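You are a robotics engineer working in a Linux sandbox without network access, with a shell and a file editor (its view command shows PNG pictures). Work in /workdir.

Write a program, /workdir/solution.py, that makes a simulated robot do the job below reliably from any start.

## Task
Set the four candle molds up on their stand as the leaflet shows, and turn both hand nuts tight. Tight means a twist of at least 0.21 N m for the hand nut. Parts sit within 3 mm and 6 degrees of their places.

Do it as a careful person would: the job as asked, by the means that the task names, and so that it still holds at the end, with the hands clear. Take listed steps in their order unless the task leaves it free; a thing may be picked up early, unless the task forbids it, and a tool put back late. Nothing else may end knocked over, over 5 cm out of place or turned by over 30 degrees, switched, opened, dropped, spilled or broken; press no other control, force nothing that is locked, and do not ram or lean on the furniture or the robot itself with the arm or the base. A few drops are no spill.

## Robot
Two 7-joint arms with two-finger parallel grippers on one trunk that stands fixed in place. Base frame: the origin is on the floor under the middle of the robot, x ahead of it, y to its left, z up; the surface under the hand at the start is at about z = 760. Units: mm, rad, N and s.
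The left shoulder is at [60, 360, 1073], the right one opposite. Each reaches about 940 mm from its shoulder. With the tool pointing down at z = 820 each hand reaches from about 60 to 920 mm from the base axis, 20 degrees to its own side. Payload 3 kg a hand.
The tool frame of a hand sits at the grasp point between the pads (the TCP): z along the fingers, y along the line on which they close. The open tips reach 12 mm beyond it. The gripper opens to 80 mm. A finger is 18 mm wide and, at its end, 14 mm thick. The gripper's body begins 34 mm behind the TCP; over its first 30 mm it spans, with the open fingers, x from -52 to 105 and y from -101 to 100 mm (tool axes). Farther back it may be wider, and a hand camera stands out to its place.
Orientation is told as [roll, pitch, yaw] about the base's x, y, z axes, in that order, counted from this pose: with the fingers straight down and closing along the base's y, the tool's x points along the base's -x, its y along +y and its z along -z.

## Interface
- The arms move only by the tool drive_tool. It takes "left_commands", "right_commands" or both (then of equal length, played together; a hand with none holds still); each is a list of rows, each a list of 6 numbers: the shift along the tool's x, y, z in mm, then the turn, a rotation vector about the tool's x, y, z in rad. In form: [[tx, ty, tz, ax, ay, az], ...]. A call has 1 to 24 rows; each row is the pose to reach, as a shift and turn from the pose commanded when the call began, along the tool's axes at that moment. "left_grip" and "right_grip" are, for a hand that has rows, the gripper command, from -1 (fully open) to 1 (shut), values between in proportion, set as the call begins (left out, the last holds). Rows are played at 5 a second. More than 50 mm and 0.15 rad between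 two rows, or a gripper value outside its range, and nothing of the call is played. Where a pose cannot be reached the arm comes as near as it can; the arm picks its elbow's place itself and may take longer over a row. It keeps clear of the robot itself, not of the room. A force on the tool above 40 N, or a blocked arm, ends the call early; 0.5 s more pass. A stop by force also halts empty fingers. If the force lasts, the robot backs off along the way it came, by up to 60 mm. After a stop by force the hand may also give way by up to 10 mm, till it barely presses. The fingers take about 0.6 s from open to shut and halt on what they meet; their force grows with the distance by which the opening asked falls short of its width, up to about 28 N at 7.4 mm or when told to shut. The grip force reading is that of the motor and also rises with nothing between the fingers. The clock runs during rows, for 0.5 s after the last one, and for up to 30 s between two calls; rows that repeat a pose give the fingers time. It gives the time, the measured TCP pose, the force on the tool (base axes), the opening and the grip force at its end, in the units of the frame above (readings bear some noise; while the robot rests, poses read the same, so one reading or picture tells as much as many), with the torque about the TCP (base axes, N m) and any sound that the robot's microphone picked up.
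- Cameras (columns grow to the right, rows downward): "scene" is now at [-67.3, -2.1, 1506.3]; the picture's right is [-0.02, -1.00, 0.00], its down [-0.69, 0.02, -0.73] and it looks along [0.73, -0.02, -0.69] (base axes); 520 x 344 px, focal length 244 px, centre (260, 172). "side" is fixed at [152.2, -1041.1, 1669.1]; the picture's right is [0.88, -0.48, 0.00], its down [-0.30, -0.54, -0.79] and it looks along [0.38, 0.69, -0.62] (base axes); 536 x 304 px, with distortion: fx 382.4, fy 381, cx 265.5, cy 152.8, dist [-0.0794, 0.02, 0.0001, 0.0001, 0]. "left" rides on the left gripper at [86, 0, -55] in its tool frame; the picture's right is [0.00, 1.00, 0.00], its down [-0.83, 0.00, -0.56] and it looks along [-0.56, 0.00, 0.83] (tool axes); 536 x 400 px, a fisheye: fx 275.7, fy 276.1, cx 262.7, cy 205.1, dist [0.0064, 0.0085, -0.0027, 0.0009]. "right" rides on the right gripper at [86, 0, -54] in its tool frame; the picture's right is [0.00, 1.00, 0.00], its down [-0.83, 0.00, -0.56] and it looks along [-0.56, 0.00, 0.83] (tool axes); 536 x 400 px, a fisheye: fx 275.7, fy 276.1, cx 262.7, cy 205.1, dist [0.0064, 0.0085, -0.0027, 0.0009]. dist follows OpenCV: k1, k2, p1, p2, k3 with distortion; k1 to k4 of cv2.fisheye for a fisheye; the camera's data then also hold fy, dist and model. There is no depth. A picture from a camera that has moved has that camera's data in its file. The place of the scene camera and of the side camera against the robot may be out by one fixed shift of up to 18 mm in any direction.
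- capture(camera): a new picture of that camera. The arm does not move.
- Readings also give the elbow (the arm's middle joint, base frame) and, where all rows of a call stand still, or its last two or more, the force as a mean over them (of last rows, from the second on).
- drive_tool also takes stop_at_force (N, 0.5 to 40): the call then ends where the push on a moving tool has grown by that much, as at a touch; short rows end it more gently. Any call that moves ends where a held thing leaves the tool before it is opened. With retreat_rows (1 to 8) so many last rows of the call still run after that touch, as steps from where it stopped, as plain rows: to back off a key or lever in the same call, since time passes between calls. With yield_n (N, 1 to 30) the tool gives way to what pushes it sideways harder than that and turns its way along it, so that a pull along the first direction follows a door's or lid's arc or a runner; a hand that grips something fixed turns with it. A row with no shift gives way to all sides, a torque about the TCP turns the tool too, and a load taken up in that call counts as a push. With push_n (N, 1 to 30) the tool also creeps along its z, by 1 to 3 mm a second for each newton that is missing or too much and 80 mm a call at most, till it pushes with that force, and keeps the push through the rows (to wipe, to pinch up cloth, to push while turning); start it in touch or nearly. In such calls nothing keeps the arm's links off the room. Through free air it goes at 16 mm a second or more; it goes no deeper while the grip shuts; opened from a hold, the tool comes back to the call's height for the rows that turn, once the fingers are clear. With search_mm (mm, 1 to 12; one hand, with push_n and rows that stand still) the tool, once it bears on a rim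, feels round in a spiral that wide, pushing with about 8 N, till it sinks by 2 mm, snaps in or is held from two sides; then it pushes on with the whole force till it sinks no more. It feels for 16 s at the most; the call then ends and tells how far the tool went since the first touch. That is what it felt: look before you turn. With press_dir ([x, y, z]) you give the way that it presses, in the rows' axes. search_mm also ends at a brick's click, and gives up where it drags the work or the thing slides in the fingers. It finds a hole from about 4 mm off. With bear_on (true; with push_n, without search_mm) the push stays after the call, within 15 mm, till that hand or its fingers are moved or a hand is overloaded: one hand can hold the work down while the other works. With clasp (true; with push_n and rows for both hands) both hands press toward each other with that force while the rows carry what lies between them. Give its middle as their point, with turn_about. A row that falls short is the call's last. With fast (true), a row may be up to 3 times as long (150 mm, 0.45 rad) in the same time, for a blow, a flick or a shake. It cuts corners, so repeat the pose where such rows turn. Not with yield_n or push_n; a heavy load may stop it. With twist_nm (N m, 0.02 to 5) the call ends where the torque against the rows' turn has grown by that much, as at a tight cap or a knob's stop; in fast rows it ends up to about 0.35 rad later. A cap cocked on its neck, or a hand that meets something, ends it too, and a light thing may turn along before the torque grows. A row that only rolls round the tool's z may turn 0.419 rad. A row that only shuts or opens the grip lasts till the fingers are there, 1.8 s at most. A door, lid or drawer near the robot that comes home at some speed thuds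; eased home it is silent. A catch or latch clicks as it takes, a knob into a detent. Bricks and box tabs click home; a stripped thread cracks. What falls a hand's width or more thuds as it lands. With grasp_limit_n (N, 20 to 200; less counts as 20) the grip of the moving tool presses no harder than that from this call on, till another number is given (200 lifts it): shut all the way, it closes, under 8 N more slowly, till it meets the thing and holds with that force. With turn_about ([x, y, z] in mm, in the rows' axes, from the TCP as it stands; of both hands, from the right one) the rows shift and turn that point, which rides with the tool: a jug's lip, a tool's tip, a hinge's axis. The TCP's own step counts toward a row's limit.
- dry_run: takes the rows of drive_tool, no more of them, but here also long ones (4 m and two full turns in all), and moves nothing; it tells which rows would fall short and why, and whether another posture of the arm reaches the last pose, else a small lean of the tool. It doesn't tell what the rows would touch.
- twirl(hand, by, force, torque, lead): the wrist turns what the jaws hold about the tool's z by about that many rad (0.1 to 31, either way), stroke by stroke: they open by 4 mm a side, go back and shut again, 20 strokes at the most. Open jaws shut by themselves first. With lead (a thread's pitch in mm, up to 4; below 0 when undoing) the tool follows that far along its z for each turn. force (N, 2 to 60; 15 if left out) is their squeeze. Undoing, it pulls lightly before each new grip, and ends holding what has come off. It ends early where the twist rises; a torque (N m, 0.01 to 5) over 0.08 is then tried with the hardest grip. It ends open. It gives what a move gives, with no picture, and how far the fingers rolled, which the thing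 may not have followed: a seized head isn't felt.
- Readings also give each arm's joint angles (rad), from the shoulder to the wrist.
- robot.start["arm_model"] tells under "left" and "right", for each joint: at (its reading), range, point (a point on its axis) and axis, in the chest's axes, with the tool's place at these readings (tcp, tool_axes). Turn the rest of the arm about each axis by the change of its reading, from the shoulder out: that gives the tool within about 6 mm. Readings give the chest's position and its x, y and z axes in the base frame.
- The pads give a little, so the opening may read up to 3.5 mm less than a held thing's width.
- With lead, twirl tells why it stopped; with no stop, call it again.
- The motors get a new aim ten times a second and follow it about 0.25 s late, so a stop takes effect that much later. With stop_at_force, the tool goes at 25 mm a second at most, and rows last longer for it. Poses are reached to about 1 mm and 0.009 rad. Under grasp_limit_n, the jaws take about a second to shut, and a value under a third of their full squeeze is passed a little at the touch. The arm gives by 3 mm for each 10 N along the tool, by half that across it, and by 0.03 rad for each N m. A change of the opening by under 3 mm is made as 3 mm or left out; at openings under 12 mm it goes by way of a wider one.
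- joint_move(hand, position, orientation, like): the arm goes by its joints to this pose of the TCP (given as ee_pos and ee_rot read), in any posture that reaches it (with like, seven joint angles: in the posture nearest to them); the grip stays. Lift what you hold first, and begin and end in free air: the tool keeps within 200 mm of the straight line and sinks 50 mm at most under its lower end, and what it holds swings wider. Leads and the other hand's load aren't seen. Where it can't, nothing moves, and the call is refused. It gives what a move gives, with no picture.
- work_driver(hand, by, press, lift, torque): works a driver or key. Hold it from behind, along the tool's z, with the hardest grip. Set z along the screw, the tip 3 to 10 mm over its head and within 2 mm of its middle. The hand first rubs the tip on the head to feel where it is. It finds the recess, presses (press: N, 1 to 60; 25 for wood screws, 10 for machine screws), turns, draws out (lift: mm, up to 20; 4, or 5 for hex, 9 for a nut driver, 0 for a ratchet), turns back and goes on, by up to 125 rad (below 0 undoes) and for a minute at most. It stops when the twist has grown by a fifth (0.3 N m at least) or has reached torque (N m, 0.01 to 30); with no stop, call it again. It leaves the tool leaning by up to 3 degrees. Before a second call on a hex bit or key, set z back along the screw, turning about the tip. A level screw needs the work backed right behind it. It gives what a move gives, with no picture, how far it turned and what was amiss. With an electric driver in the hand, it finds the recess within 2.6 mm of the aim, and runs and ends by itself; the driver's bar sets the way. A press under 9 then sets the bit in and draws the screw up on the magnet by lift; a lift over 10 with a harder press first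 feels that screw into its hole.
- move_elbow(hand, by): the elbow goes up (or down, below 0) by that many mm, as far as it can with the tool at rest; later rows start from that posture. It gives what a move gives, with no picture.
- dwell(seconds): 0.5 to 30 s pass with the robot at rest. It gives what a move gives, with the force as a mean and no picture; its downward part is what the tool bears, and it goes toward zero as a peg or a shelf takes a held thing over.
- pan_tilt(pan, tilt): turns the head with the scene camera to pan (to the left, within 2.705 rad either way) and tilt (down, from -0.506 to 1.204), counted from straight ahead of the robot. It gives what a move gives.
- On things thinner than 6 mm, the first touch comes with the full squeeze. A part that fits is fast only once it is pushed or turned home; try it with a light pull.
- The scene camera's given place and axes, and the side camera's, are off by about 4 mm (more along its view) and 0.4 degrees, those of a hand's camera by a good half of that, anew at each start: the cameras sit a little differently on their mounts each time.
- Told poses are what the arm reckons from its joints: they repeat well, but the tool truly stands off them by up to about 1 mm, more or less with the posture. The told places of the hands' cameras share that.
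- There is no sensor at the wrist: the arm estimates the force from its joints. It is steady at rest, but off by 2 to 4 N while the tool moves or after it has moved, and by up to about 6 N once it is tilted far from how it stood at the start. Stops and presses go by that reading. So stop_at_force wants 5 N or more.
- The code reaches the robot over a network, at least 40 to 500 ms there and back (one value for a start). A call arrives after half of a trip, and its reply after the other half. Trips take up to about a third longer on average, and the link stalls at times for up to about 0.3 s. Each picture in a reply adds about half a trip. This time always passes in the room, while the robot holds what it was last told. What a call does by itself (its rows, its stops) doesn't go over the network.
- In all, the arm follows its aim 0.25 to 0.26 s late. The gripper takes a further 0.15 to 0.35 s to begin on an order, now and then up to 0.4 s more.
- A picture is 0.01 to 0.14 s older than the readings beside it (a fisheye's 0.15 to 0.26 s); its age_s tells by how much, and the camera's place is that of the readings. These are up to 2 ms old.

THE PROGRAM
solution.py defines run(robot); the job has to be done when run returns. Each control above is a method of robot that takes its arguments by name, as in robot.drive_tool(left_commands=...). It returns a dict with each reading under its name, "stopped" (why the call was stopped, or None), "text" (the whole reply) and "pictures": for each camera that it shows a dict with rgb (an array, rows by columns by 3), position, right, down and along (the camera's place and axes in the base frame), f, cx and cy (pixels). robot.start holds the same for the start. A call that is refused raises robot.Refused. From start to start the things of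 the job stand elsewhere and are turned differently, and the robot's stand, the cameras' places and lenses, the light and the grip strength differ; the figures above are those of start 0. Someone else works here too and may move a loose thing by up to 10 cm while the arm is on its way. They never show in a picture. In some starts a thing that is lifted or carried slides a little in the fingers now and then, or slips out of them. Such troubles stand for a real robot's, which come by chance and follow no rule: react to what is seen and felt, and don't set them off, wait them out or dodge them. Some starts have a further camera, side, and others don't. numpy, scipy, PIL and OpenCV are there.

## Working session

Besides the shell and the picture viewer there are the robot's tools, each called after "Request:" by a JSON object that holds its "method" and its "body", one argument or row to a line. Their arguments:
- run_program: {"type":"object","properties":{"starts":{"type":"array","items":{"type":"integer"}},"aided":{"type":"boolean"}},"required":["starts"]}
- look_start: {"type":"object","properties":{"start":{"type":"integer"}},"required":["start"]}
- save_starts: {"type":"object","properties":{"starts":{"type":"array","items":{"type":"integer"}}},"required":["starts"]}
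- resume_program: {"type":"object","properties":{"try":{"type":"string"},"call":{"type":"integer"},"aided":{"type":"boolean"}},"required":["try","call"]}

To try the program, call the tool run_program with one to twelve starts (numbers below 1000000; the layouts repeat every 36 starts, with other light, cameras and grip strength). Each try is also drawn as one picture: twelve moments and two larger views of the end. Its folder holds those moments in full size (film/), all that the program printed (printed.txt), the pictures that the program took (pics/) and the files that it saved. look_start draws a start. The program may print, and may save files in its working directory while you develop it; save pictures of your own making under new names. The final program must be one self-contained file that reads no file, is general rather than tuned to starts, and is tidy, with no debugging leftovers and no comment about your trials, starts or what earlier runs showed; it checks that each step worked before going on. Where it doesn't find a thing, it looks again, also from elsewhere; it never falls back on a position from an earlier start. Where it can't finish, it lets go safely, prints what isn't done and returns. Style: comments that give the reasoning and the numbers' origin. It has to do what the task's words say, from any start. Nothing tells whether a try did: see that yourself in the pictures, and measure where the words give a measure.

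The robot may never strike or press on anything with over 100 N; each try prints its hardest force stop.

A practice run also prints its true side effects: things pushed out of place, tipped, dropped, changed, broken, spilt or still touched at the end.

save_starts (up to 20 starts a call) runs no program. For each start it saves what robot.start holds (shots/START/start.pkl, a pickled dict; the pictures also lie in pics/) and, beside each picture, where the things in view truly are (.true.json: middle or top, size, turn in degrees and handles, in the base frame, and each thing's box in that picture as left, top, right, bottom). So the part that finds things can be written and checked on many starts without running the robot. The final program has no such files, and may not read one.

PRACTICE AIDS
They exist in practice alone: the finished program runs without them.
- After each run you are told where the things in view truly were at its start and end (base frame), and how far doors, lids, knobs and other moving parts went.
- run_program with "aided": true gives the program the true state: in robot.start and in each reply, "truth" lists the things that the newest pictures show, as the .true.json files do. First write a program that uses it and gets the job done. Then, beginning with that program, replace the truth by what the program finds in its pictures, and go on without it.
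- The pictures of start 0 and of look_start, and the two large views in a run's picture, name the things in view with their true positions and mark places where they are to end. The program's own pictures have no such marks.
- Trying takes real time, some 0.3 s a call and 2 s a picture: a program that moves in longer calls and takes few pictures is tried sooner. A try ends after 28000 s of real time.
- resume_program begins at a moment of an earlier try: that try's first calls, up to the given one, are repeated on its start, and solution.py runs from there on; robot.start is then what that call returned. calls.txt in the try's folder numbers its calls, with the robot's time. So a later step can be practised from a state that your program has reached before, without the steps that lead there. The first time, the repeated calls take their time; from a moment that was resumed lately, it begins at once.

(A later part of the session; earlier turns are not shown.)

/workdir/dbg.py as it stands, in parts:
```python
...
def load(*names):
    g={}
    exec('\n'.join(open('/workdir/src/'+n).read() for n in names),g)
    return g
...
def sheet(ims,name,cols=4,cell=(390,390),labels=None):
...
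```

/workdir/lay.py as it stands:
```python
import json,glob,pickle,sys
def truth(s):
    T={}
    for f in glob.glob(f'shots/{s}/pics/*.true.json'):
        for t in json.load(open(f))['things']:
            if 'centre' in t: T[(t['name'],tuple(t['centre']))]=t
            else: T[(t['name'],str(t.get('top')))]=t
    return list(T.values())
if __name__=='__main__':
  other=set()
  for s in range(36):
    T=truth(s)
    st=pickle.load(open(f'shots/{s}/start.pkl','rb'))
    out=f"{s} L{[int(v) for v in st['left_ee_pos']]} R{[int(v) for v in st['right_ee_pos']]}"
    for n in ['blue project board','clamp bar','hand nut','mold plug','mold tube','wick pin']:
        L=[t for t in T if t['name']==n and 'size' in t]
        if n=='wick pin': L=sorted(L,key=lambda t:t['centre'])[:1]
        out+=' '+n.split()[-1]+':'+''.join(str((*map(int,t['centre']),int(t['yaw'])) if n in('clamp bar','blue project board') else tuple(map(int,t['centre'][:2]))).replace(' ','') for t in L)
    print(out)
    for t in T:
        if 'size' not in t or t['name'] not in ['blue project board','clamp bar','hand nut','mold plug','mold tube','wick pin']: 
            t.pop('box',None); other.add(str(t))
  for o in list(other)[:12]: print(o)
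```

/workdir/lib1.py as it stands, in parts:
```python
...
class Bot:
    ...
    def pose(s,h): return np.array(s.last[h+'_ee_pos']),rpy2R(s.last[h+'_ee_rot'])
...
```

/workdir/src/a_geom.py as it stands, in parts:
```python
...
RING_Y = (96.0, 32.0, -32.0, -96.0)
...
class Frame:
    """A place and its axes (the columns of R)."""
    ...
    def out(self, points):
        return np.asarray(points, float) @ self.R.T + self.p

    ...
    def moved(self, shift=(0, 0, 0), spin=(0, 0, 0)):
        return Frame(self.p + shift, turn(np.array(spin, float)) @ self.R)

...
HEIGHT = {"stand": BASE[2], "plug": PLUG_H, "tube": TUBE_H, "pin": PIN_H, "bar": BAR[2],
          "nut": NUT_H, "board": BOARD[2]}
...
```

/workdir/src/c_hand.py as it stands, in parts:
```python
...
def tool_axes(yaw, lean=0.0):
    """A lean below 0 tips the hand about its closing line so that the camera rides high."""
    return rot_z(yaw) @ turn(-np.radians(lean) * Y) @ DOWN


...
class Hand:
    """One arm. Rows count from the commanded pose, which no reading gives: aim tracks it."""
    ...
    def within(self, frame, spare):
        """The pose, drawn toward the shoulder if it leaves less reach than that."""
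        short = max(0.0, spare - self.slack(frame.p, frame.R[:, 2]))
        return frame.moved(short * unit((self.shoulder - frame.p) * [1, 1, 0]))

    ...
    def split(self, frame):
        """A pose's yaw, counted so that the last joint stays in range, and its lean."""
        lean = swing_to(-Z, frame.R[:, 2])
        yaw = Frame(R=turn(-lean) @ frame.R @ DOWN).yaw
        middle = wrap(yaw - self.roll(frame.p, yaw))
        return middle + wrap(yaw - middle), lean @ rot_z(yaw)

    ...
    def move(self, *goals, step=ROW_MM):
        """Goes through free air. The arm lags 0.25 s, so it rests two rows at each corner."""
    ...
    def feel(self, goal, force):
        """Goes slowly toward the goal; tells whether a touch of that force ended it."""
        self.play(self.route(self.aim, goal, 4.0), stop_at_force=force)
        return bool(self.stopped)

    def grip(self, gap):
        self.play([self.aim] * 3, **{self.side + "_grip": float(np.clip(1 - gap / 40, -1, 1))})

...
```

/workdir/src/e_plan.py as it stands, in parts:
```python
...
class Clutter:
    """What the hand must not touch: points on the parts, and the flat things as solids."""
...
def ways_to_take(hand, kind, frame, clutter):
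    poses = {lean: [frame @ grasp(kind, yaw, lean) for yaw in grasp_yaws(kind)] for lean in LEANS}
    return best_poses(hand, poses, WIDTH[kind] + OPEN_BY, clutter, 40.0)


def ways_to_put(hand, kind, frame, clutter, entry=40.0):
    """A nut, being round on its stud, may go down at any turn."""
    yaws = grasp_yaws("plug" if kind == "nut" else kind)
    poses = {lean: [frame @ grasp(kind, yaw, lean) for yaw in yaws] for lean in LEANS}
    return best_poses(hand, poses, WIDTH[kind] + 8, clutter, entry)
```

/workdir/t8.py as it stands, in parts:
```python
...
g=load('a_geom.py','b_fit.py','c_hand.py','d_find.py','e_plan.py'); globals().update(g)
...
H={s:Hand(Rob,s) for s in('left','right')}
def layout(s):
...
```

View /workdir/start0/pics/000_scene.png

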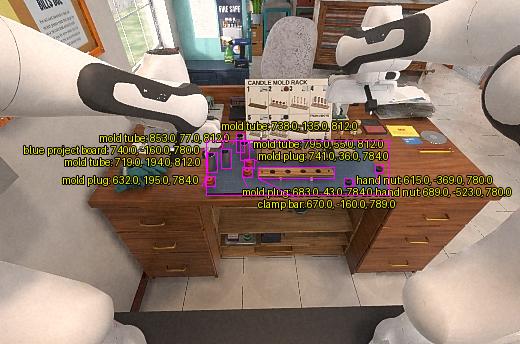

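```bash
cd /workdir && cat > t9.py <<'E'
from t8 import *
for s in range(36):
    th,off=layout(s); out=f'{s} off{off:.0f} '
    for kind in('plug','tube','nut'):
        out+=kind+': '
        for i,(k,fr) in enumerate(th):
            if k!=kind: continue
            rest=[t for j,t in enumerate(th) if j!=i and not(kind=='tube' and t[0]=='plug') and not (kind=='nut' and t[0] in('plug','tube','pin','bar'))]
            c=Clutter(rest); o=''
            for h in('right','left'):
                w=ways_to_take(H[h],kind,fr,c)
                if w: 
                    l=min(w,key=lambda l:w[l][0]); o+='%s%.0f[%g..%g]'%(h[0],w[l][0],min(w),max(w))
                    if h=='right' and w[l][0]<10: break
            out+='(%d,%d%s)%s '%(*fr.p[:2],'T' if fr.tilt>5 else '',o or 'NONE')
    print(out,flush=True)
E
time python3 t9.py
```

```text
0 off0 plug: (741,36)r16[-45..22.5]l15[-45..22.5] (878,184)l11[-37.5..30] (683,43)r2[-60..30] (632,195)r2[-67.5..30] tube: (853,77)l5[-45..30] (738,135)r6[-67.5..30] (795,55)r5[-60..30] (719,194)r14[-67.5..30]l0[-67.5..30] nut: (615,-369)r9[-60..30] (689,-523)r9[-60..30] 
1 off0 plug: (720,55)r3[-60..30] (720,130)r4[-60..30] (578,-40)r1[-67.5..30] (601,63)r1[-67.5..30] tube: (872,183)l3[-52.5..30] (788,45)r4[-67.5..30] (806,119)r9[-45..30] (763,197)r10[-67.5..-37.5]l0[-67.5..30] nut: (649,-369)r9[-52.5..30] (712,-503)r9[-60..30] 
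2 off0 plug: (720,55)r3[-60..30] (869,194)NONE (687,200)r5[-67.5..30] (581,-43)r1[-67.5..30] tube: (740,133)r3[-67.5..30] (865,130)l3[-45..30] (814,54)r10[-52.5..22.5] (801,182)l0[-67.5..30] nut: (665,-376)r9[-52.5..30] (692,-508)r9[-60..30] 
3 off0 plug: (720,55)r3[-60..30] (720,130)r4[-60..30] (666,206T)r16[-67.5..-45]l2[-67.5..30] (570,114T)r2[-67.5..30] tube: (871,39)l18[-30..-30] (859,184)l2[-52.5..30] (777,55)r3[-67.5..30] (779,167)r9[-67.5..-37.5] nut: (630,-375)r10[-60..30] (700,-445)r9[-52.5..30] 
4 off0 plug: (750,66)r3[-60..30] (785,197)l2[-15..15] (571,-83T)r2[-67.5..30] (628,170)r2[-67.5..30] tube: (817,61)r11[-67.5..30]l4[-67.5..30] (859,199)l2[-67.5..30] (707,194)r4[-67.5..30] (877,40)l31[-30..30] nut: (631,-391)r9[-60..30] (712,-502)r9[-60..30] 
5 off0 plug: (708,72)r3[-52.5..30] (800,115)l13[-22.5..22.5] (620,38)r1[-67.5..30] (573,179T)r2[-67.5..30] tube: (865,55)l9[-30..30] (862,194)l2[-45..30] (702,147)r2[-67.5..30] (803,190)l0[-60..30] nut: (740,-385)r10[-52.5..30] (650,-509)r9[-60..30] 
6 off0 plug: (724,196)r7[-60..30] (728,76)r3[-60..30] (580,-35)r1[-67.5..30] (621,95)r1[-67.5..30] tube: (848,199)l4[-60..30] (851,139)l6[-45..30] (827,63)r23[30..30]l5[-45..30] (795,130)r8[-67.5..30] nut: (740,-357)r10[-52.5..30] (651,-533T)r27[-67.5..-60] 
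7 off0 plug: (748,58)r3[-60..30] (720,130)r3[-60..30] (625,164)r1[-67.5..30] (582,-63)r1[-67.5..30] tube: (834,65)r16[-30..30]l6[-45..30] (797,126)r9[-67.5..30] (837,192)l1[-67.5..30] (748,191)r7[-67.5..30] nut: (643,-376)r10[-52.5..30] (712,-485)r10[-60..30] 
8 off0 plug: (720,55)r3[-60..30] (720,130)r17[-60..-45]l5[-60..7.5] (592,98)r1[-67.5..30] (889,193)NONE tube: (799,49)r6[-67.5..30] (821,185)l1[-67.5..30] (691,185)r3[-67.5..30] (795,130)r9[-60..30] nut: (651,-375)r9[-52.5..30] (682,-495)r9[-60..30] 
9 off50 plug: (720,105)r3[-60..30] (720,180)r5[-60..30] (665,151)r2[-60..30] (597,201)r2[-67.5..30] tube: (865,105)l5[-30..30] (863,223)l2[-60..30] (795,105)r33[-67.5..-52.5]l1[-67.5..30] (780,168)r17[-67.5..-37.5]l0[-67.5..30] nut: (581,-150)r9[-67.5..30] (700,-395)r10[-52.5..30] 
10 off-50 plug: (718,19)r4[-52.5..30] (720,80)r20[-52.5..-7.5]l19[-52.5..7.5] (581,32)r1[-67.5..30] (650,9)r1[-60..30] tube: (693,144)r2[-67.5..30] (779,64)r4[-60..30] (784,-10)r3[-67.5..30] (826,149)l1[-67.5..30] nut: (588,-416)r10[-67.5..30] (669,-561)r9[-60..30] 
11 off50 plug: (720,105)r3[-60..30] (720,169)r6[-60..30] (576,120)r1[-67.5..30] (607,-32)r2[-67.5..30] tube: (869,250)l2[-67.5..30] (777,122)r7[-67.5..30] (728,243)r11[-67.5..-37.5]l0[-67.5..30] (832,163)l1[-52.5..30] nut: (665,-342)r10[-52.5..30] (698,-417)r9[-60..30] 
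12 off0 plug: (720,55)r2[-60..30] (795,117)r26[-45..-30]l21[-45..-30] (597,-36)r1[-67.5..30] (628,186)r2[-67.5..30] tube: (861,71)l11[-37.5..30] (824,200)l2[-67.5..30] (860,135)l5[-45..30] (760,193)r9[-67.5..-37.5] nut: (604,-246)r10[-60..30] (564,-146T)r21[-67.5..30]l21[-67.5..30] 
13 off0 plug: (726,36)r4[-60..30] (751,199)l1[-60..30] (609,124)r1[-67.5..30] (603,-61)r2[-67.5..30] tube: (865,55)l9[-30..30] (814,119)r16[-45..-37.5]l2[-67.5..30] (795,55)r8[-52.5..30] (727,126)r2[-67.5..30] nut: (626,-390)r10[-60..30] (699,-490)r9[-60..30] 
14 off0 plug: (728,126)r4[-60..30] (691,198)r4[-60..30] (577,45)r1[-67.5..30] (617,150)r1[-67.5..30] tube: (840,57)r18[-67.5..30]l7[-67.5..30] (774,199)r12[-67.5..-45]l0[-67.5..30] (878,122)l5[-45..30] (880,193)l4[-45..30] nut: (584,-193)r10[-67.5..30] (683,-514)r9[-60..30] 
15 off0 plug: (720,55)r3[-60..30] (829,201)l20[-7.5..30] (638,124)r1[-60..30] (578,179)r1[-67.5..30] tube: (853,45)l14[-30..30] (865,130)l3[-45..30] (730,146)r3[-67.5..30] (796,103)r7[-52.5..30] nut: (597,-317)r10[-67.5..30] (697,-486)r9[-60..30] 
16 off0 plug: (862,197)l6[-60..30] (709,172)r6[-60..30] (593,-66)r1[-67.5..30] (616,110)r1[-67.5..30] tube: (865,55)l15[22.5..30] (862,110)l11[-45..30] (795,82)r8[-37.5..30] (736,88)r2[-67.5..30] nut: (734,-410)r9[-52.5..30] (658,-511)r9[-60..30] 
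17 off100 plug: (774,164)r12[-60..-45]l2[-60..30] (704,223)r7[-60..30] (847,309T)l8[-30..30] (661,160)r2[-60..30] tube: (865,155)l5[-30..30] (869,217)l4[-52.5..30] (775,297)l0[-67.5..30] (694,290)r12[-67.5..-45]l0[-67.5..30] nut: (610,-110)r10[-60..30] (685,-428T)r2[-67.5..30] 
18 off0 plug: (860,99)NONE (720,130)r3[-60..30] (570,72T)r2[-67.5..30] (575,182T)r2[-67.5..30] tube: (825,195)l1[-67.5..30] (741,194)r6[-67.5..30] (819,38)r13[-52.5..-37.5]l6[-52.5..30] (795,130)r8[-52.5..30] nut: (627,-355)r9[-60..30] (663,-515)r9[-60..30] 
19 off0 plug: (741,202)r11[-60..-37.5]l1[-60..30] (725,111)r3[-60..30] (657,125)r1[-60..30] (636,208T)r14[-67.5..-37.5]l1[-67.5..30] tube: (865,55)l9[-30..30] (851,199)l2[-52.5..30] (795,55)r8[-67.5..30] (795,130)r9[-67.5..30] nut: (738,-358)r9[-52.5..30] (657,-531T)r27[-67.5..-60] 
20 off0 plug: (876,148)NONE (740,171)r34[-45..-45]l3[-45..30] (573,-77T)r2[-67.5..30] (676,175)r3[-60..30] tube: (865,55)l9[-30..30] (809,189)l0[-67.5..30] (743,54)r2[-67.5..30] (795,130)r9[-52.5..30] nut: (597,-421)r9[-67.5..30] (672,-512)r10[-60..30] 
21 off0 plug: (698,67)r1[-60..30] (720,130)r4[-60..30] (609,60)r1[-67.5..30] (732,206T)r28[-67.5..-67.5]l3[-67.5..30] tube: (865,55)l9[-30..22.5] (870,175)l3[-45..30] (769,39)r2[-67.5..30] (804,174)l0[-67.5..30] nut: (672,-387)r9[-52.5..30] (642,-498)r9[-60..30] 
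22 off0 plug: (753,41)r7[-60..30] (719,113)r3[-60..30] (595,67)r1[-67.5..30] (601,-111)r1[-67.5..30] tube: (747,192)r7[-67.5..30] (818,136)r15[-60..-45]l2[-67.5..30] (846,201)l2[-60..30] (860,66)l7[-52.5..30] nut: (583,-329)r10[-67.5..30] (643,-517)r10[-60..30] 
23 off0 plug: (830,202)l9[0..30] (720,130)r4[-60..30] (601,195)r2[-67.5..30] (571,28T)r2[-67.5..30] tube: (865,55)l9[-30..30] (865,130)l4[-45..30] (805,136)r10[-60..-37.5] (695,198)r3[-67.5..30] nut: (614,-421)r9[-60..30] (659,-517)r9[-60..30] 
24 off0 plug: (720,55)r2[-60..30] (717,200)r6[-60..30] (576,-1)r1[-67.5..30] (646,43)r1[-60..30] tube: (867,126)l3[-52.5..30] (785,195)l0[-67.5..30] (793,43)r5[-67.5..30] (878,48)l10[-37.5..-30] nut: (633,-425)r9[-60..30] (626,-507)r9[-60..30] 
25 off100 plug: (720,155)r4[-60..30] (720,230)r11[-45..-37.5]l6[-60..30] (650,193)r3[-60..30] (571,230T)r2[-67.5..30] tube: (877,218)l3[-52.5..30] (783,194)r26[-67.5..-52.5]l0[-67.5..30] (707,303)l0[-67.5..30] (800,266)l0[-60..30] nut: (733,-255)r9[-52.5..30] (703,-383)r9[-60..30] 
26 off0 plug: (714,121)r3[-60..30] (872,120)NONE (610,182)r1[-67.5..30] (590,-45)r1[-67.5..30] tube: (714,187)r4[-67.5..30] (870,181)l3[-45..30] (880,40)l19[-30..30] (799,194)l0[-67.5..30] nut: (624,-369)r9[-60..30] (712,-469)r9[-60..30] 
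27 off0 plug: (725,73)r3[-60..30] (877,204)l5[-37.5..30] (576,54)r1[-67.5..30] (626,176)r2[-67.5..30] tube: (814,111)l3[-52.5..30] (852,46)l9[-30..30] (795,55)r24[-67.5..30]l4[-67.5..30] (772,186)r11[-67.5..-37.5]l0[-67.5..30] nut: (646,-360)r9[-52.5..30] (667,-514)r9[-60..30] 
28 off0 plug: (730,204)r10[-60..30] (720,130)r6[-60..30] (586,-95)r1[-67.5..30] (592,36)r1[-67.5..30] tube: (741,72)r2[-67.5..30] (857,120)l4[-52.5..30] (862,193)l3[-67.5..30] (833,56)r29[30..30]l7[-37.5..30] nut: (731,-358)r9[-52.5..30] (684,-528T)r2[-67.5..30] 
29 off0 plug: (743,204T)l4[-67.5..30] (720,130)r4[-60..30] (578,85)r1[-67.5..30] (642,189)r3[-67.5..30] tube: (865,55)l9[-30..22.5] (839,185)l1[-67.5..30] (782,41)r3[-67.5..30] (795,130)r8[-67.5..30] nut: (708,-399)r9[-52.5..30] (666,-502)r9[-60..30] 
30 off0 plug: (740,91)r3[-60..30] (734,156)r5[-60..30] (599,203)r2[-67.5..30] (663,165)r3[-60..30] tube: (850,72)l10[-37.5..30] (865,130)l22[-37.5..30] (812,130)r12[-67.5..-37.5]l4[-67.5..30] (832,182)l4[-67.5..30] nut: (667,-386)r10[-52.5..30] (706,-511)r9[-60..30] 
31 off0 plug: (743,35)r5[-60..30] (710,93)r3[-60..30] (571,-35T)r2[-67.5..30] (588,201)r1[-67.5..30] tube: (761,191)r12[-67.5..-37.5]l0[-67.5..30] (776,120)r5[-67.5..30] (866,107)l3[-45..30] (837,184)l2[-67.5..30] nut: (605,-427)r9[-60..30] (694,-488)r10[-60..30] 
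32 off50 plug: (720,105)r3[-60..30] (703,168)r4[-60..30] (581,150)r1[-67.5..30] (601,-39)r1[-67.5..30] tube: (824,99)l4[-60..30] (865,180)l3[-45..30] (878,245)l4[-60..30] (786,225)l0[-67.5..30] nut: (600,-325)r10[-67.5..30] (705,-480T)r2[-67.5..30] 
33 off0 plug: (875,54)NONE (737,192)r9[-60..-30] (650,140)r1[-60..30] (593,-16)r1[-67.5..30] tube: (880,203)l4[-52.5..30] (865,130)l3[-45..30] (782,63)r5[-67.5..30] (795,130)r9[-67.5..30] nut: (639,-406)r10[-52.5..30] (700,-445)r9[-52.5..30] 
34 off50 plug: (715,193)r6[-60..30] (865,163)NONE (597,112)r1[-67.5..30] (619,249)r4[-67.5..30] tube: (750,248)l0[-67.5..30] (789,112)r9[-67.5..30] (824,243)l1[-67.5..30] (795,180)l0[-52.5..30] nut: (764,-326)r11[-52.5..30] (688,-477T)r3[-67.5..30] 
35 off-50 plug: (738,6)r1[-60..30] (780,76)r4[-60..30] (578,-57)r1[-67.5..30] (575,73T)r2[-67.5..30] tube: (745,155T)NONE (874,28)l21[30..30] (869,86)l11[-37.5..30] (811,137)r11[-67.5..-37.5]l1[-67.5..30] nut: (637,-449)r10[-52.5..30] (661,-552)r10[-60..30] 
real	0m59.347s
user	0m58.999s
sys	0m0.504s
```

```bash
cd /workdir && python3 -c "
from lay import truth
for t in truth(1):
    if 'size' in t: print(t['name'],t['centre'],t['yaw'],t['tilt'])
" && cat > dev_exp.py <<'E'

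import pickle,time
def run(robot):
    L,R=Hand(robot,'left'),Hand(robot,'right'); out=[]
    NAME={'plug':'mold plug','tube':'mold tube','nut':'hand nut','pin':'wick pin','bar':'clamp bar'}
    def v(h,tag,kind=None,near=None):
        r=robot.capture(camera=h.side)
        pic=dict(r['pictures'][h.side]); pic.update(tcp=(h.pose.p,h.pose.R),tag=tag,hand=h.side,truth=r['truth'],gap=h.gap); out.append(pic)
        T=[t for t in r['truth'] if t['name']==NAME.get(kind)]
        if T:
            t=min(T,key=lambda t:np.linalg.norm(np.array(t['centre'])-near)); print('  ',len(out)-1,tag,t['centre'],t['tilt'],t['foot_top_z'],'tcp',h.pose.p.round(1),'gap',h.gap)
    st=Frame([800,-160,772]); things=[('board',Frame([740,-160,760])),('stand',st),('bar',Frame([670,-160,784]))]
    P=[('plug',Frame([x,y,772])) for x,y in((578,-40),(601,63),(720,55),(720,130))]
    N=[('pin',Frame([x,y,776])) for x,y in PINS]
    U=[('tube',Frame([x,y,772])) for x,y in((788,45),(806,119),(763,197),(872,183))]
    things+=P+N+U
    L.move(Frame([660,400,1060],tool_axes(-90)))
    def up(f,z): return Frame([*f.p[:2],z],f.R)
    def carry(h,part,slot,high,entry,short=0):
        kind,fr=part; things.remove(part); c=Clutter(things)
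        a=ways_to_take(h,kind,fr,c); b=ways_to_put(h,kind,slot.moved(short*Z),c,entry)
        l=min((l for l in a if l in b),key=lambda l:a[l][0]+b[l][0]); take,put=a[l][1],b[l][1].moved(-short*Z)
        print(kind,h.side,'lean',l,'cost %.1f %.1f'%(a[l][0],b[l][0]),'yaw',take.yaw,put.yaw)
        mid=lambda f:f.out(Z*HEIGHT[kind]/2)
        h.grip(WIDTH[kind]+30)
        h.move(up(h.aim,max(980,h.aim.p[2])),h.within(up(take,980),5)); v(h,'high',kind,mid(fr))
        h.move(take.moved(45*Z)); v(h,'hover',kind,mid(fr))
        h.grip(WIDTH[kind]+OPEN_BY); h.move(take); v(h,'at',kind,mid(fr)); h.grip(0); print('   grip',h.gap)
        h.move(take.moved(40*Z),step=15); v(h,'lifted',kind,mid(fr)+40*Z)
        h.move(h.within(up(take,high),5),h.within(up(put,high),5)); v(h,'over',kind,mid(slot)+(high-put.p[2])*Z)
        h.move(put.moved(22*Z),step=20); v(h,'before',kind,mid(slot)+22*Z)
        hit=h.feel(put.moved((short if short else -12)*Z),6); print('   feel',hit,(h.pose.p-put.p).round(1),[l for l in h.said.split('\n') if h.side+'_contact' in l]); v(h,'seated',kind,mid(slot))
        h.grip(WIDTH[kind]+8); v(h,'released',kind,mid(slot))
        h.move(put.moved(50*Z),step=20); v(h,'after',kind,mid(slot)); things.append((kind,slot))
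    try:
        for p,y in zip(P,RING_Y[::-1]): carry(R,p,st@Frame([0,y,18]),975,40)
        for p,y in zip(N,RING_Y): carry(R,p,st@Frame([0,y,21]),1050,40)
        for p,y in zip(U[:2],(-32,32)): carry(R,p,st@Frame([0,y,32]),1015,125,4)
    finally:
        pickle.dump(out,open('shots.pkl','wb'))
E
```

```text
mold plug [720.0, 55.0, 784.0] -90.0 0
wick pin [860.0, -373.0, 837.0] -90.0 2
mold tube [872.0, 183.0, 812.0] 129.0 0
mold plug [720.0, 130.0, 784.0] -90.0 0
wick pin [858.0, -428.0, 837.0] -90.0 2
mold tube [788.0, 45.0, 812.0] -11.0 0
mold plug [578.0, -40.0, 784.0] -146.0 0
wick pin [812.0, -373.0, 837.0] -90.0 2
mold tube [806.0, 119.0, 812.0] -64.0 0
mold plug [601.0, 63.0, 784.0] 160.0 0
wick pin [811.0, -428.0, 837.0] -90.0 2
mold tube [763.0, 197.0, 812.0] 36.0 0
clamp bar [670.0, -160.0, 789.0] -90.0 0
hand nut [649.0, -369.0, 780.0] -82.0 0
hand nut [712.0, -503.0, 780.0] -41.0 0
blue project board [740.0, -160.0, 780.0] -90.0 0
```

```bash
cd /workdir && sed -i 's/^import pickle,time/import pickle,time\nPINS=((813.5,-372),(812,-427),(860,-372),(856,-427))/' dev_exp.py && cat src/a_geom.py src/b_fit.py src/c_hand.py src/d_find.py src/e_plan.py dev_exp.py > solution.py
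```

```text
(no output)
```

Request:
{"method": "run_program", "body": {
  "starts": [1],
  "aided": true
}}

```text
start 1: the program ran to its end; ended at 315 s after 214 calls; force stops 0; side effects: none; picture: runs/012_start1/film.png
truly, at the start (base frame, mm): mold plug middle [720.0, 55.0, 784.0], turned -90.0 degrees; wick pin middle [860.0, -373.0, 837.0], turned -90.0 degrees; mold tube middle [872.0, 183.0, 812.0], turned 129.0 degrees; mold plug middle [720.0, 130.0, 784.0], turned -90.0 degrees; wick pin middle [858.0, -428.0, 837.0], turned -90.0 degrees; mold tube middle [788.0, 45.0, 812.0], turned -11.0 degrees; mold plug middle [578.0, -40.0, 784.0], turned -146.0 degrees; wick pin middle [812.0, -373.0, 837.0], turned -90.0 degrees; mold tube middle [806.0, 119.0, 812.0], turned -64.0 degrees; mold plug middle [601.0, 63.0, 784.0], turned 160.0 degrees; wick pin middle [811.0, -428.0, 837.0], turned -90.0 degrees; mold tube middle [763.0, 197.0, 812.0], turned 36.0 degrees; clamp bar middle [670.0, -160.0, 789.0], turned -90.0 degrees; hand nut middle [649.0, -369.0, 780.0], turned -82.0 degrees; hand nut middle [712.0, -503.0, 780.0], turned -41.0 degrees; blue project board middle [740.0, -160.0, 780.0], turned -90.0 degrees
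truly, at the end (base frame, mm): mold plug middle [798.0, -128.0, 804.0], turned -120.0 degrees; wick pin middle [802.0, -194.0, 857.0], turned -121.0 degrees; mold tube middle [872.0, 183.0, 812.0], turned 129.0 degrees; mold plug middle [799.0, -65.0, 804.0], turned -60.0 degrees; wick pin middle [856.0, -189.0, 791.0], turned 130.0 degrees; mold tube middle [800.0, -193.0, 846.0], turned -1.0 degrees; mold plug middle [801.0, -256.0, 805.0], turned -165.0 degrees; wick pin middle [721.0, -87.0, 800.0], turned 104.0 degrees; mold tube middle [799.0, -128.0, 851.0], turned -104.0 degrees; mold plug middle [800.0, -193.0, 804.0], turned 139.0 degrees; wick pin middle [800.0, -127.0, 857.0], turned -51.0 degrees; mold tube middle [763.0, 197.0, 812.0], turned 36.0 degrees; clamp bar middle [670.0, -160.0, 789.0], turned -90.0 degrees; hand nut middle [649.0, -369.0, 780.0], turned -82.0 degrees; hand nut middle [712.0, -503.0, 780.0], turned -41.0 degrees; mold stand middle [800.0, -160.0, 841.0], turned -90.0 degrees
837.0] 3 [776.0, 898.0] tcp [ 854.7 -427.5  893.5] gap 25.0
   grip 11.7
   66 lifted [858.0, -429.0, 877.0] 3 [816.0, 939.0] tcp [ 854.4 -427.2  933.6] gap 11.7
   67 over [798.0, -259.0, 993.0] 3 [932.0, 1055.0] tcp [ 799.5 -255.8 1049.6] gap 11.7
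   68 before [798.0, -259.0, 878.0] 3 [816.0, 939.0] tcp [ 799.6 -256.2  934.1] gap 11.7
   feel True [-0.7 -0.5 22.8] ['right_contact_force: [0.9, 0.7, 0.3]']
   69 seated [797.0, -259.0, 878.0] 3 [816.0, 939.0] tcp [ 799.5 -256.1  934.3] gap 11.7
   70 released [802.0, -194.0, 857.0] 3 [796.0, 918.0] tcp [ 799.4 -256.2  934.2] gap 20.7
   71 after [802.0, -194.0, 857.0] 3 [796.0, 918.0] tcp [ 800.1 -255.9  960.7] gap 20.7
tube right lean -37.5 cost 6.2 8.5 yaw 170.0 180.0
   72 high [788.0, 45.0, 812.0] 0 [772.0, 852.0] tcp [787.1  45.5 979.9] gap 65.9
   73 hover [788.0, 45.0, 812.0] 0 [772.0, 852.0] tcp [787.5  45.8 894.3] gap 65.9
   74 at [788.0, 45.0, 812.0] 0 [772.0, 852.0] tcp [787.7  45.5 849.2] gap 48.0
   grip 35.5
   75 lifted [788.0, 45.0, 852.0] 0 [811.0, 892.0] tcp [788.1  45.3 889.1] gap 35.5
   76 over [799.0, -193.0, 977.0] 1 [937.0, 1018.0] tcp [ 797.9 -192.6 1014.5] gap 35.5
   77 before [799.0, -193.0, 866.0] 1 [826.0, 907.0] tcp [ 798.1 -192.   903.7] gap 35.5
   feel False [0.7 0.1 4. ] ['right_contact_force: [2.2, 1.8, 3.7]']
   78 seated [800.0, -192.0, 848.0] 1 [808.0, 889.0] tcp [ 798.6 -191.9  885.8] gap 35.5
   79 released [800.0, -193.0, 846.0] 0 [806.0, 886.0] tcp [ 798.7 -192.   886. ] gap 44.5
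   80 after [800.0, -193.0, 846.0] 0 [806.0, 886.0] tcp [ 798.3 -191.8  931.2] gap 44.5
tube right lean -30.0 cost 9.8 10.5 yaw -140.0 180.0
   81 high [806.0, 119.0, 812.0] 0 [772.0, 852.0] tcp [806.8 117.7 979.6] gap 66.7
   82 hover [806.0, 119.0, 812.0] 0 [772.0, 852.0] tcp [806.8 117.7 894.7] gap 66.7
   83 at [806.0, 119.0, 812.0] 0 [772.0, 852.0] tcp [806.8 117.7 849.3] gap 48.4
   grip 35.5
   84 lifted [806.0, 119.0, 852.0] 1 [812.0, 893.0] tcp [806.1 117.7 889.6] gap 35.5
   85 over [799.0, -128.0, 978.0] 1 [937.0, 1018.0] tcp [ 798.6 -128.2 1015.1] gap 35.5
   86 before [800.0, -127.0, 866.0] 1 [826.0, 907.0] tcp [ 799.3 -127.9  903.3] gap 35.5
   feel True [ 1.2 -0.7  8.9] ['right_contact_force: [0.9, 0.9, 1.6]']
   87 seated [800.0, -128.0, 854.0] 1 [814.0, 894.0] tcp [ 799.5 -128.7  890.9] gap 35.5
   88 released [799.0, -128.0, 851.0] 1 [811.0, 892.0] tcp [ 798.8 -128.5  892.2] gap 43.7
   89 after [799.0, -128.0, 851.0] 1 [811.0, 892.0] tcp [ 797.8 -127.4  932.7] gap 43.7
```

```bash
cd /workdir && head -95 runs/012_start1/printed.txt | cut -c1-130 | grep -v -E " (high|hover|over|released) "
```

```text
plug right lean -7.5 cost 1.2 4.4 yaw 80.0 59.99999999999999
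   2 at [578.0, -40.0, 784.0] 0 [772.0, 797.0] tcp [577.9 -39.3 800.7] gap 42.1
   grip 25.7
   3 lifted [578.0, -40.0, 824.0] 0 [811.0, 836.0] tcp [578.2 -39.7 840. ] gap 25.7
   5 before [800.0, -257.0, 824.0] 0 [812.0, 837.0] tcp [ 799.8 -256.1  840.6] gap 25.7
   feel True [ 0.5 -0.1  4. ] ['right_contact_force: [0.9, -0.2, 1.5]']
   6 seated [801.0, -256.0, 806.0] 0 [794.0, 819.0] tcp [ 800.7 -255.7  822.6] gap 25.7
   8 after [801.0, -256.0, 806.0] 0 [794.0, 819.0] tcp [ 800.  -255.4  869. ] gap 37.8
plug right lean 0.0 cost 1.0 4.7 yaw 80.0 59.99999999999999
   11 at [601.0, 63.0, 784.0] 0 [772.0, 797.0] tcp [602.1  63.5 799.2] gap 41.7
   grip 26.1
   12 lifted [602.0, 63.0, 824.0] 0 [811.0, 837.0] tcp [602.   64.1 839. ] gap 26.1
   14 before [800.0, -193.0, 825.0] 0 [812.0, 838.0] tcp [ 800.  -191.6  839.6] gap 26.1
   feel True [1.  0.2 1.7] ['right_contact_force: [0.3, 0.5, 0.6]']
   15 seated [800.0, -193.0, 804.0] 0 [792.0, 817.0] tcp [ 801.  -191.8  819.2] gap 26.1
   17 after [800.0, -193.0, 805.0] 0 [792.0, 817.0] tcp [ 799.  -192.8  867.8] gap 38.2
plug right lean -15.0 cost 2.6 5.2 yaw 150.0 119.99999999999999
   20 at [720.0, 55.0, 784.0] 0 [772.0, 797.0] tcp [717.8  55.3 801.5] gap 42.1
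   grip 26.1
   21 lifted [720.0, 54.0, 825.0] 0 [812.0, 837.0] tcp [718.   55.1 841.4] gap 26.1
   23 before [799.0, -129.0, 825.0] 0 [812.0, 837.0] tcp [ 798.2 -127.8  841.4] gap 26.1
   feel True [-1.  -0.2  1.7] ['right_contact_force: [0.2, -1.4, 2.2]']
   24 seated [799.0, -129.0, 805.0] 0 [792.0, 817.0] tcp [ 798.5 -127.4  821.1] gap 26.1
   26 after [799.0, -129.0, 804.0] 0 [792.0, 817.0] tcp [ 799.5 -127.6  869.8] gap 38.2
plug right lean -22.5 cost 3.5 8.4 yaw 180.0 -149.99999999999997
   29 at [720.0, 130.0, 784.0] 0 [772.0, 797.0] tcp [719.2 130.1 802.3] gap 42.1
   grip 26.1
   30 lifted [720.0, 130.0, 825.0] 0 [812.0, 837.0] tcp [719.5 130.  842.6] gap 26.1
   32 before [800.0, -64.0, 825.0] 0 [812.0, 837.0] tcp [799.2 -64.7 842.3] gap 26.1
   feel True [-0.1 -0.9  2.3] ['right_contact_force: [0.7, -0.3, 2.0]']
   33 seated [799.0, -65.0, 804.0] 0 [792.0, 817.0] tcp [798.7 -65.6 822.3] gap 26.1
   35 after [799.0, -65.0, 804.0] 0 [792.0, 817.0] tcp [798.8 -63.8 869.8] gap 38.2
pin right lean -7.5 cost 1.5 2.7 yaw 50.00000000000001 -170.0
   38 at [812.0, -373.0, 837.0] 3 [776.0, 898.0] tcp [ 815.2 -370.6  894.5] gap 25.4
   grip 11.7
   39 lifted [812.0, -374.0, 877.0] 3 [815.0, 938.0] tcp [ 814.7 -370.8  934.3] gap 12.1
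   41 before [805.0, -64.0, 877.0] 3 [816.0, 939.0] tcp [800.3 -64.  934.6] gap 12.1
   feel True [ 0.5  0.2 22.6] ['right_contact_force: [0.7, 0.7, 3.9]']
   42 seated [805.0, -64.0, 877.0] 3 [816.0, 939.0] tcp [800.1 -63.9 934.1] gap 12.1
   44 after [721.0, -87.0, 800.0] 90 [790.0, 810.0] tcp [799.4 -63.2 960.4] gap 21.1
pin right lean 0.0 cost 0.2 1.2 yaw 19.999999999999996 59.99999999999999
   47 at [812.0, -428.0, 837.0] 3 [776.0, 898.0] tcp [ 811.3 -426.2  894.2] gap 25.0
   grip 12.1
   48 lifted [811.0, -428.0, 876.0] 3 [815.0, 938.0] tcp [ 811.2 -426.5  934.2] gap 11.7
   50 before [800.0, -128.0, 875.0] 2 [813.0, 936.0] tcp [ 799.5 -127.7  932.7] gap 11.7
   feel True [-0.3  0.8  3.2] ['right_contact_force: [0.7, 1.6, 1.3]']
   51 seated [800.0, -127.0, 857.0] 2 [795.0, 918.0] tcp [ 799.7 -127.2  914.7] gap 11.7
   53 after [800.0, -127.0, 857.0] 2 [796.0, 918.0] tcp [ 800.4 -128.4  961.6] gap 21.8
pin right lean -15.0 cost 1.9 1.1 yaw 130.0 100.0
   56 at [862.0, -373.0, 837.0] 3 [776.0, 898.0] tcp [ 859.3 -371.3  894. ] gap 24.6
   grip 12.1
   57 lifted [861.0, -374.0, 877.0] 1 [816.0, 938.0] tcp [ 860.2 -371.2  934.2] gap 12.1
   59 before [800.0, -194.0, 876.0] 1 [815.0, 937.0] tcp [ 800.2 -191.3  933.1] gap 12.1
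   feel True [0.8 0.3 2.4] ['right_contact_force: [3.5, -0.4, 0.7]']
   60 seated [801.0, -193.0, 857.0] 1 [796.0, 918.0] tcp [ 800.6 -190.8  913.8] gap 12.1
   62 after [802.0, -194.0, 857.0] 3 [796.0, 918.0] tcp [ 799.2 -191.9  961.3] gap 21.1
pin right lean -7.5 cost 1.4 0.3 yaw 160.0 59.99999999999999
   65 at [858.0, -428.0, 837.0] 3 [776.0, 898.0] tcp [ 854.7 -427.5  893.5] gap 25.0
   grip 11.7
   66 lifted [858.0, -429.0, 877.0] 3 [816.0, 939.0] tcp [ 854.4 -427.2  933.6] gap 11.7
   68 before [798.0, -259.0, 878.0] 3 [816.0, 939.0] tcp [ 799.6 -256.2  934.1] gap 11.7
   feel True [-0.7 -0.5 22.8] ['right_contact_force: [0.9, 0.7, 0.3]']
   69 seated [797.0, -259.0, 878.0] 3 [816.0, 939.0] tcp [ 799.5 -256.1  934.3] gap 11.7
```

View /workdir/runs/012_start1/film.png

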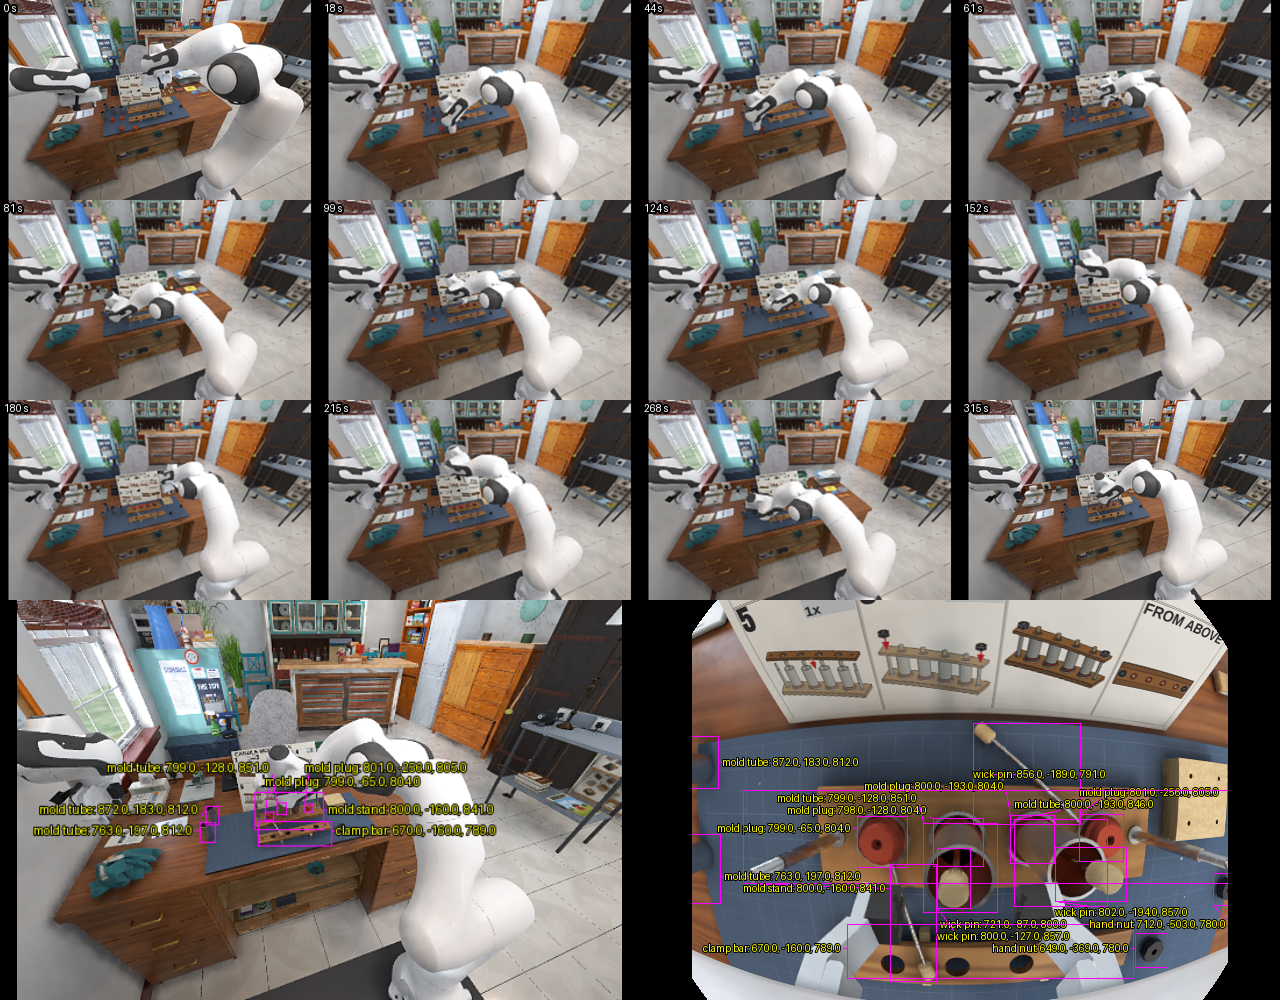

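```bash
cd /workdir && cat > t10.py <<'E'
from dbg import *
import sys
S=pickle.load(open(f'runs/{sys.argv[1]}/shots.pkl','rb'))
idx=[int(a) for a in sys.argv[2].split(',')]; x0,y0,x1,y1=[int(a) for a in sys.argv[3].split(',')]
ims=[np.ascontiguousarray(S[i]['rgb'][::-1,::-1][y0:y1,x0:x1]) for i in idx]
c=int(sys.argv[4]); w=1500//c
sheet(ims,'v/a.png',c,(w,int(w*(y1-y0)/(x1-x0))),[f"{i} {S[i]['tag']}" for i in idx])
E
python3 t10.py 012_start1 4,5,6,14,23,32,41,50,59 130,0,410,260 3
```

```text
(no output)
```

View /workdir/v/a.png

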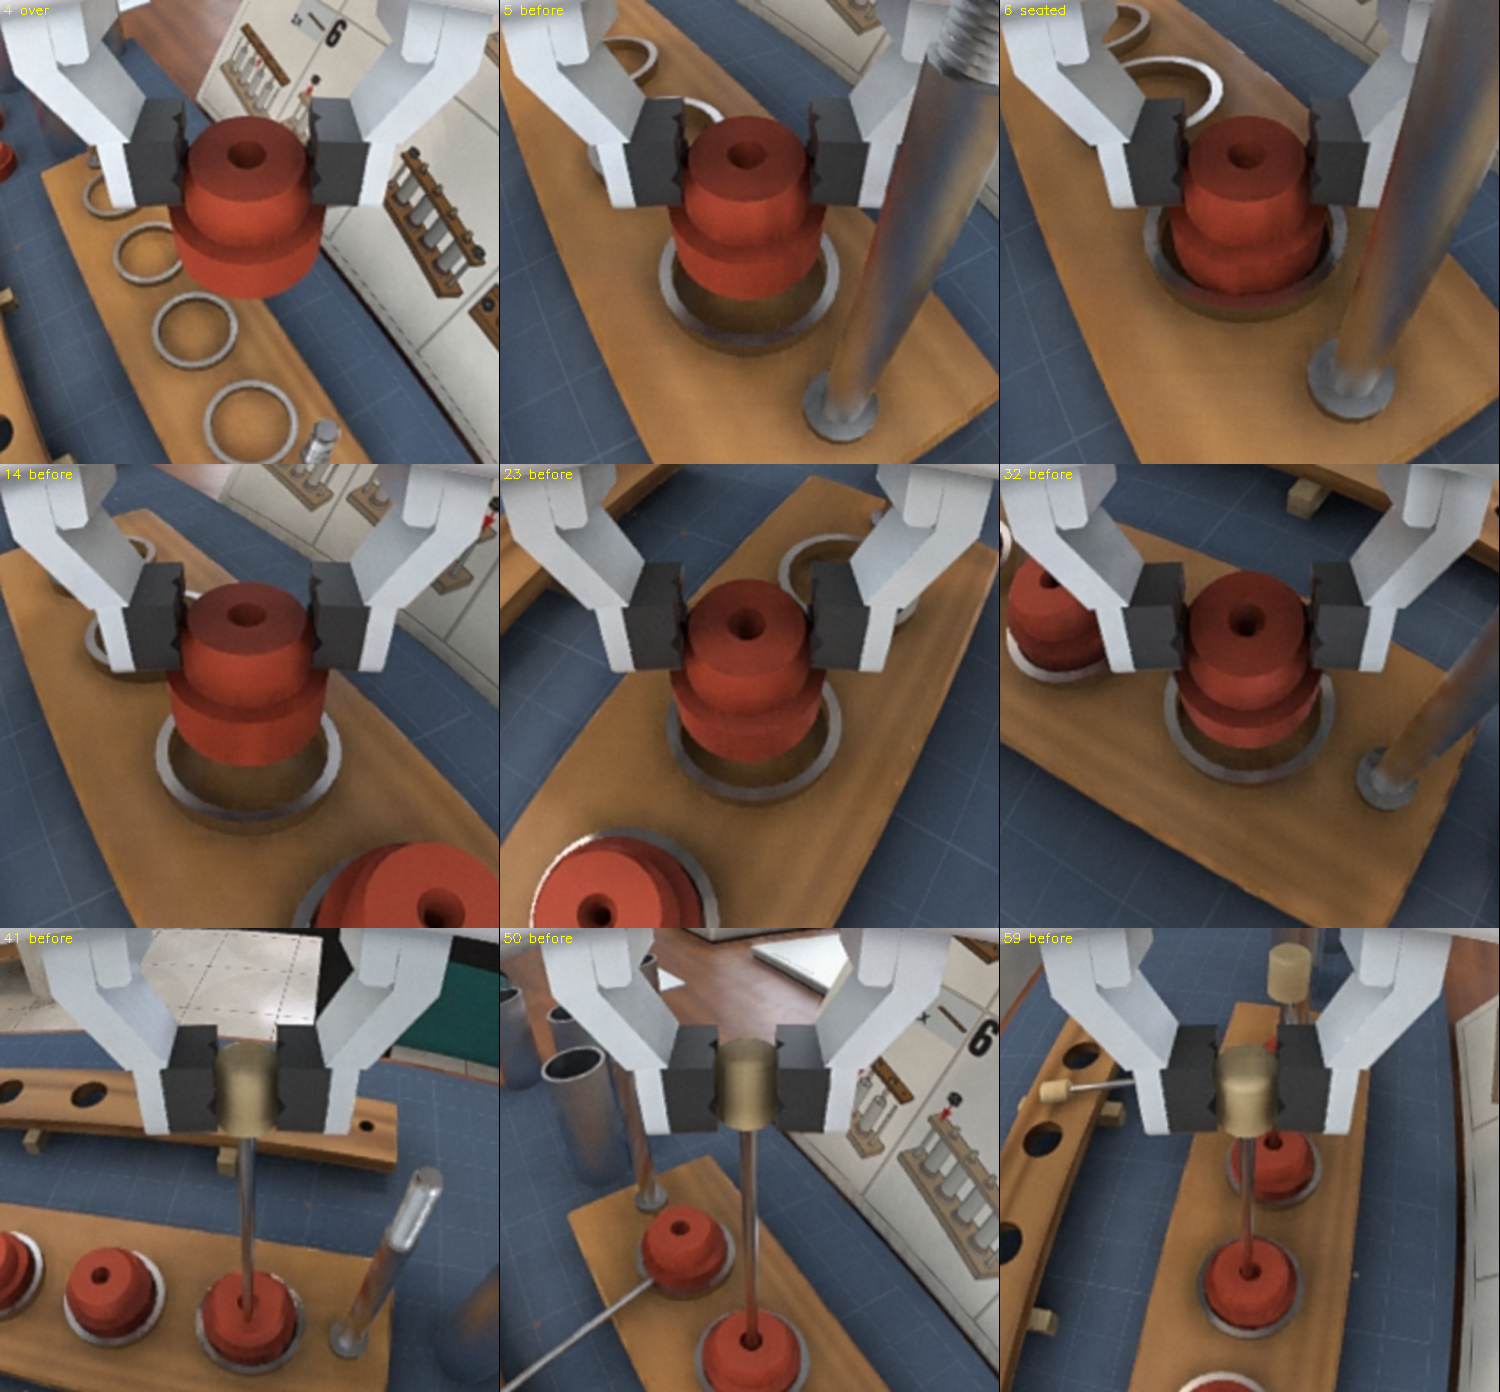

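```bash
cd /workdir && python3 t10.py 012_start1 37,39,40,46,48,49,57,58,67 150,20,390,300 5 && cp v/a.png v/b.png && python3 t10.py 012_start1 75,76,77,78,80,85,86,87,89 130,0,410,300 5
```

```text
(no output)
```

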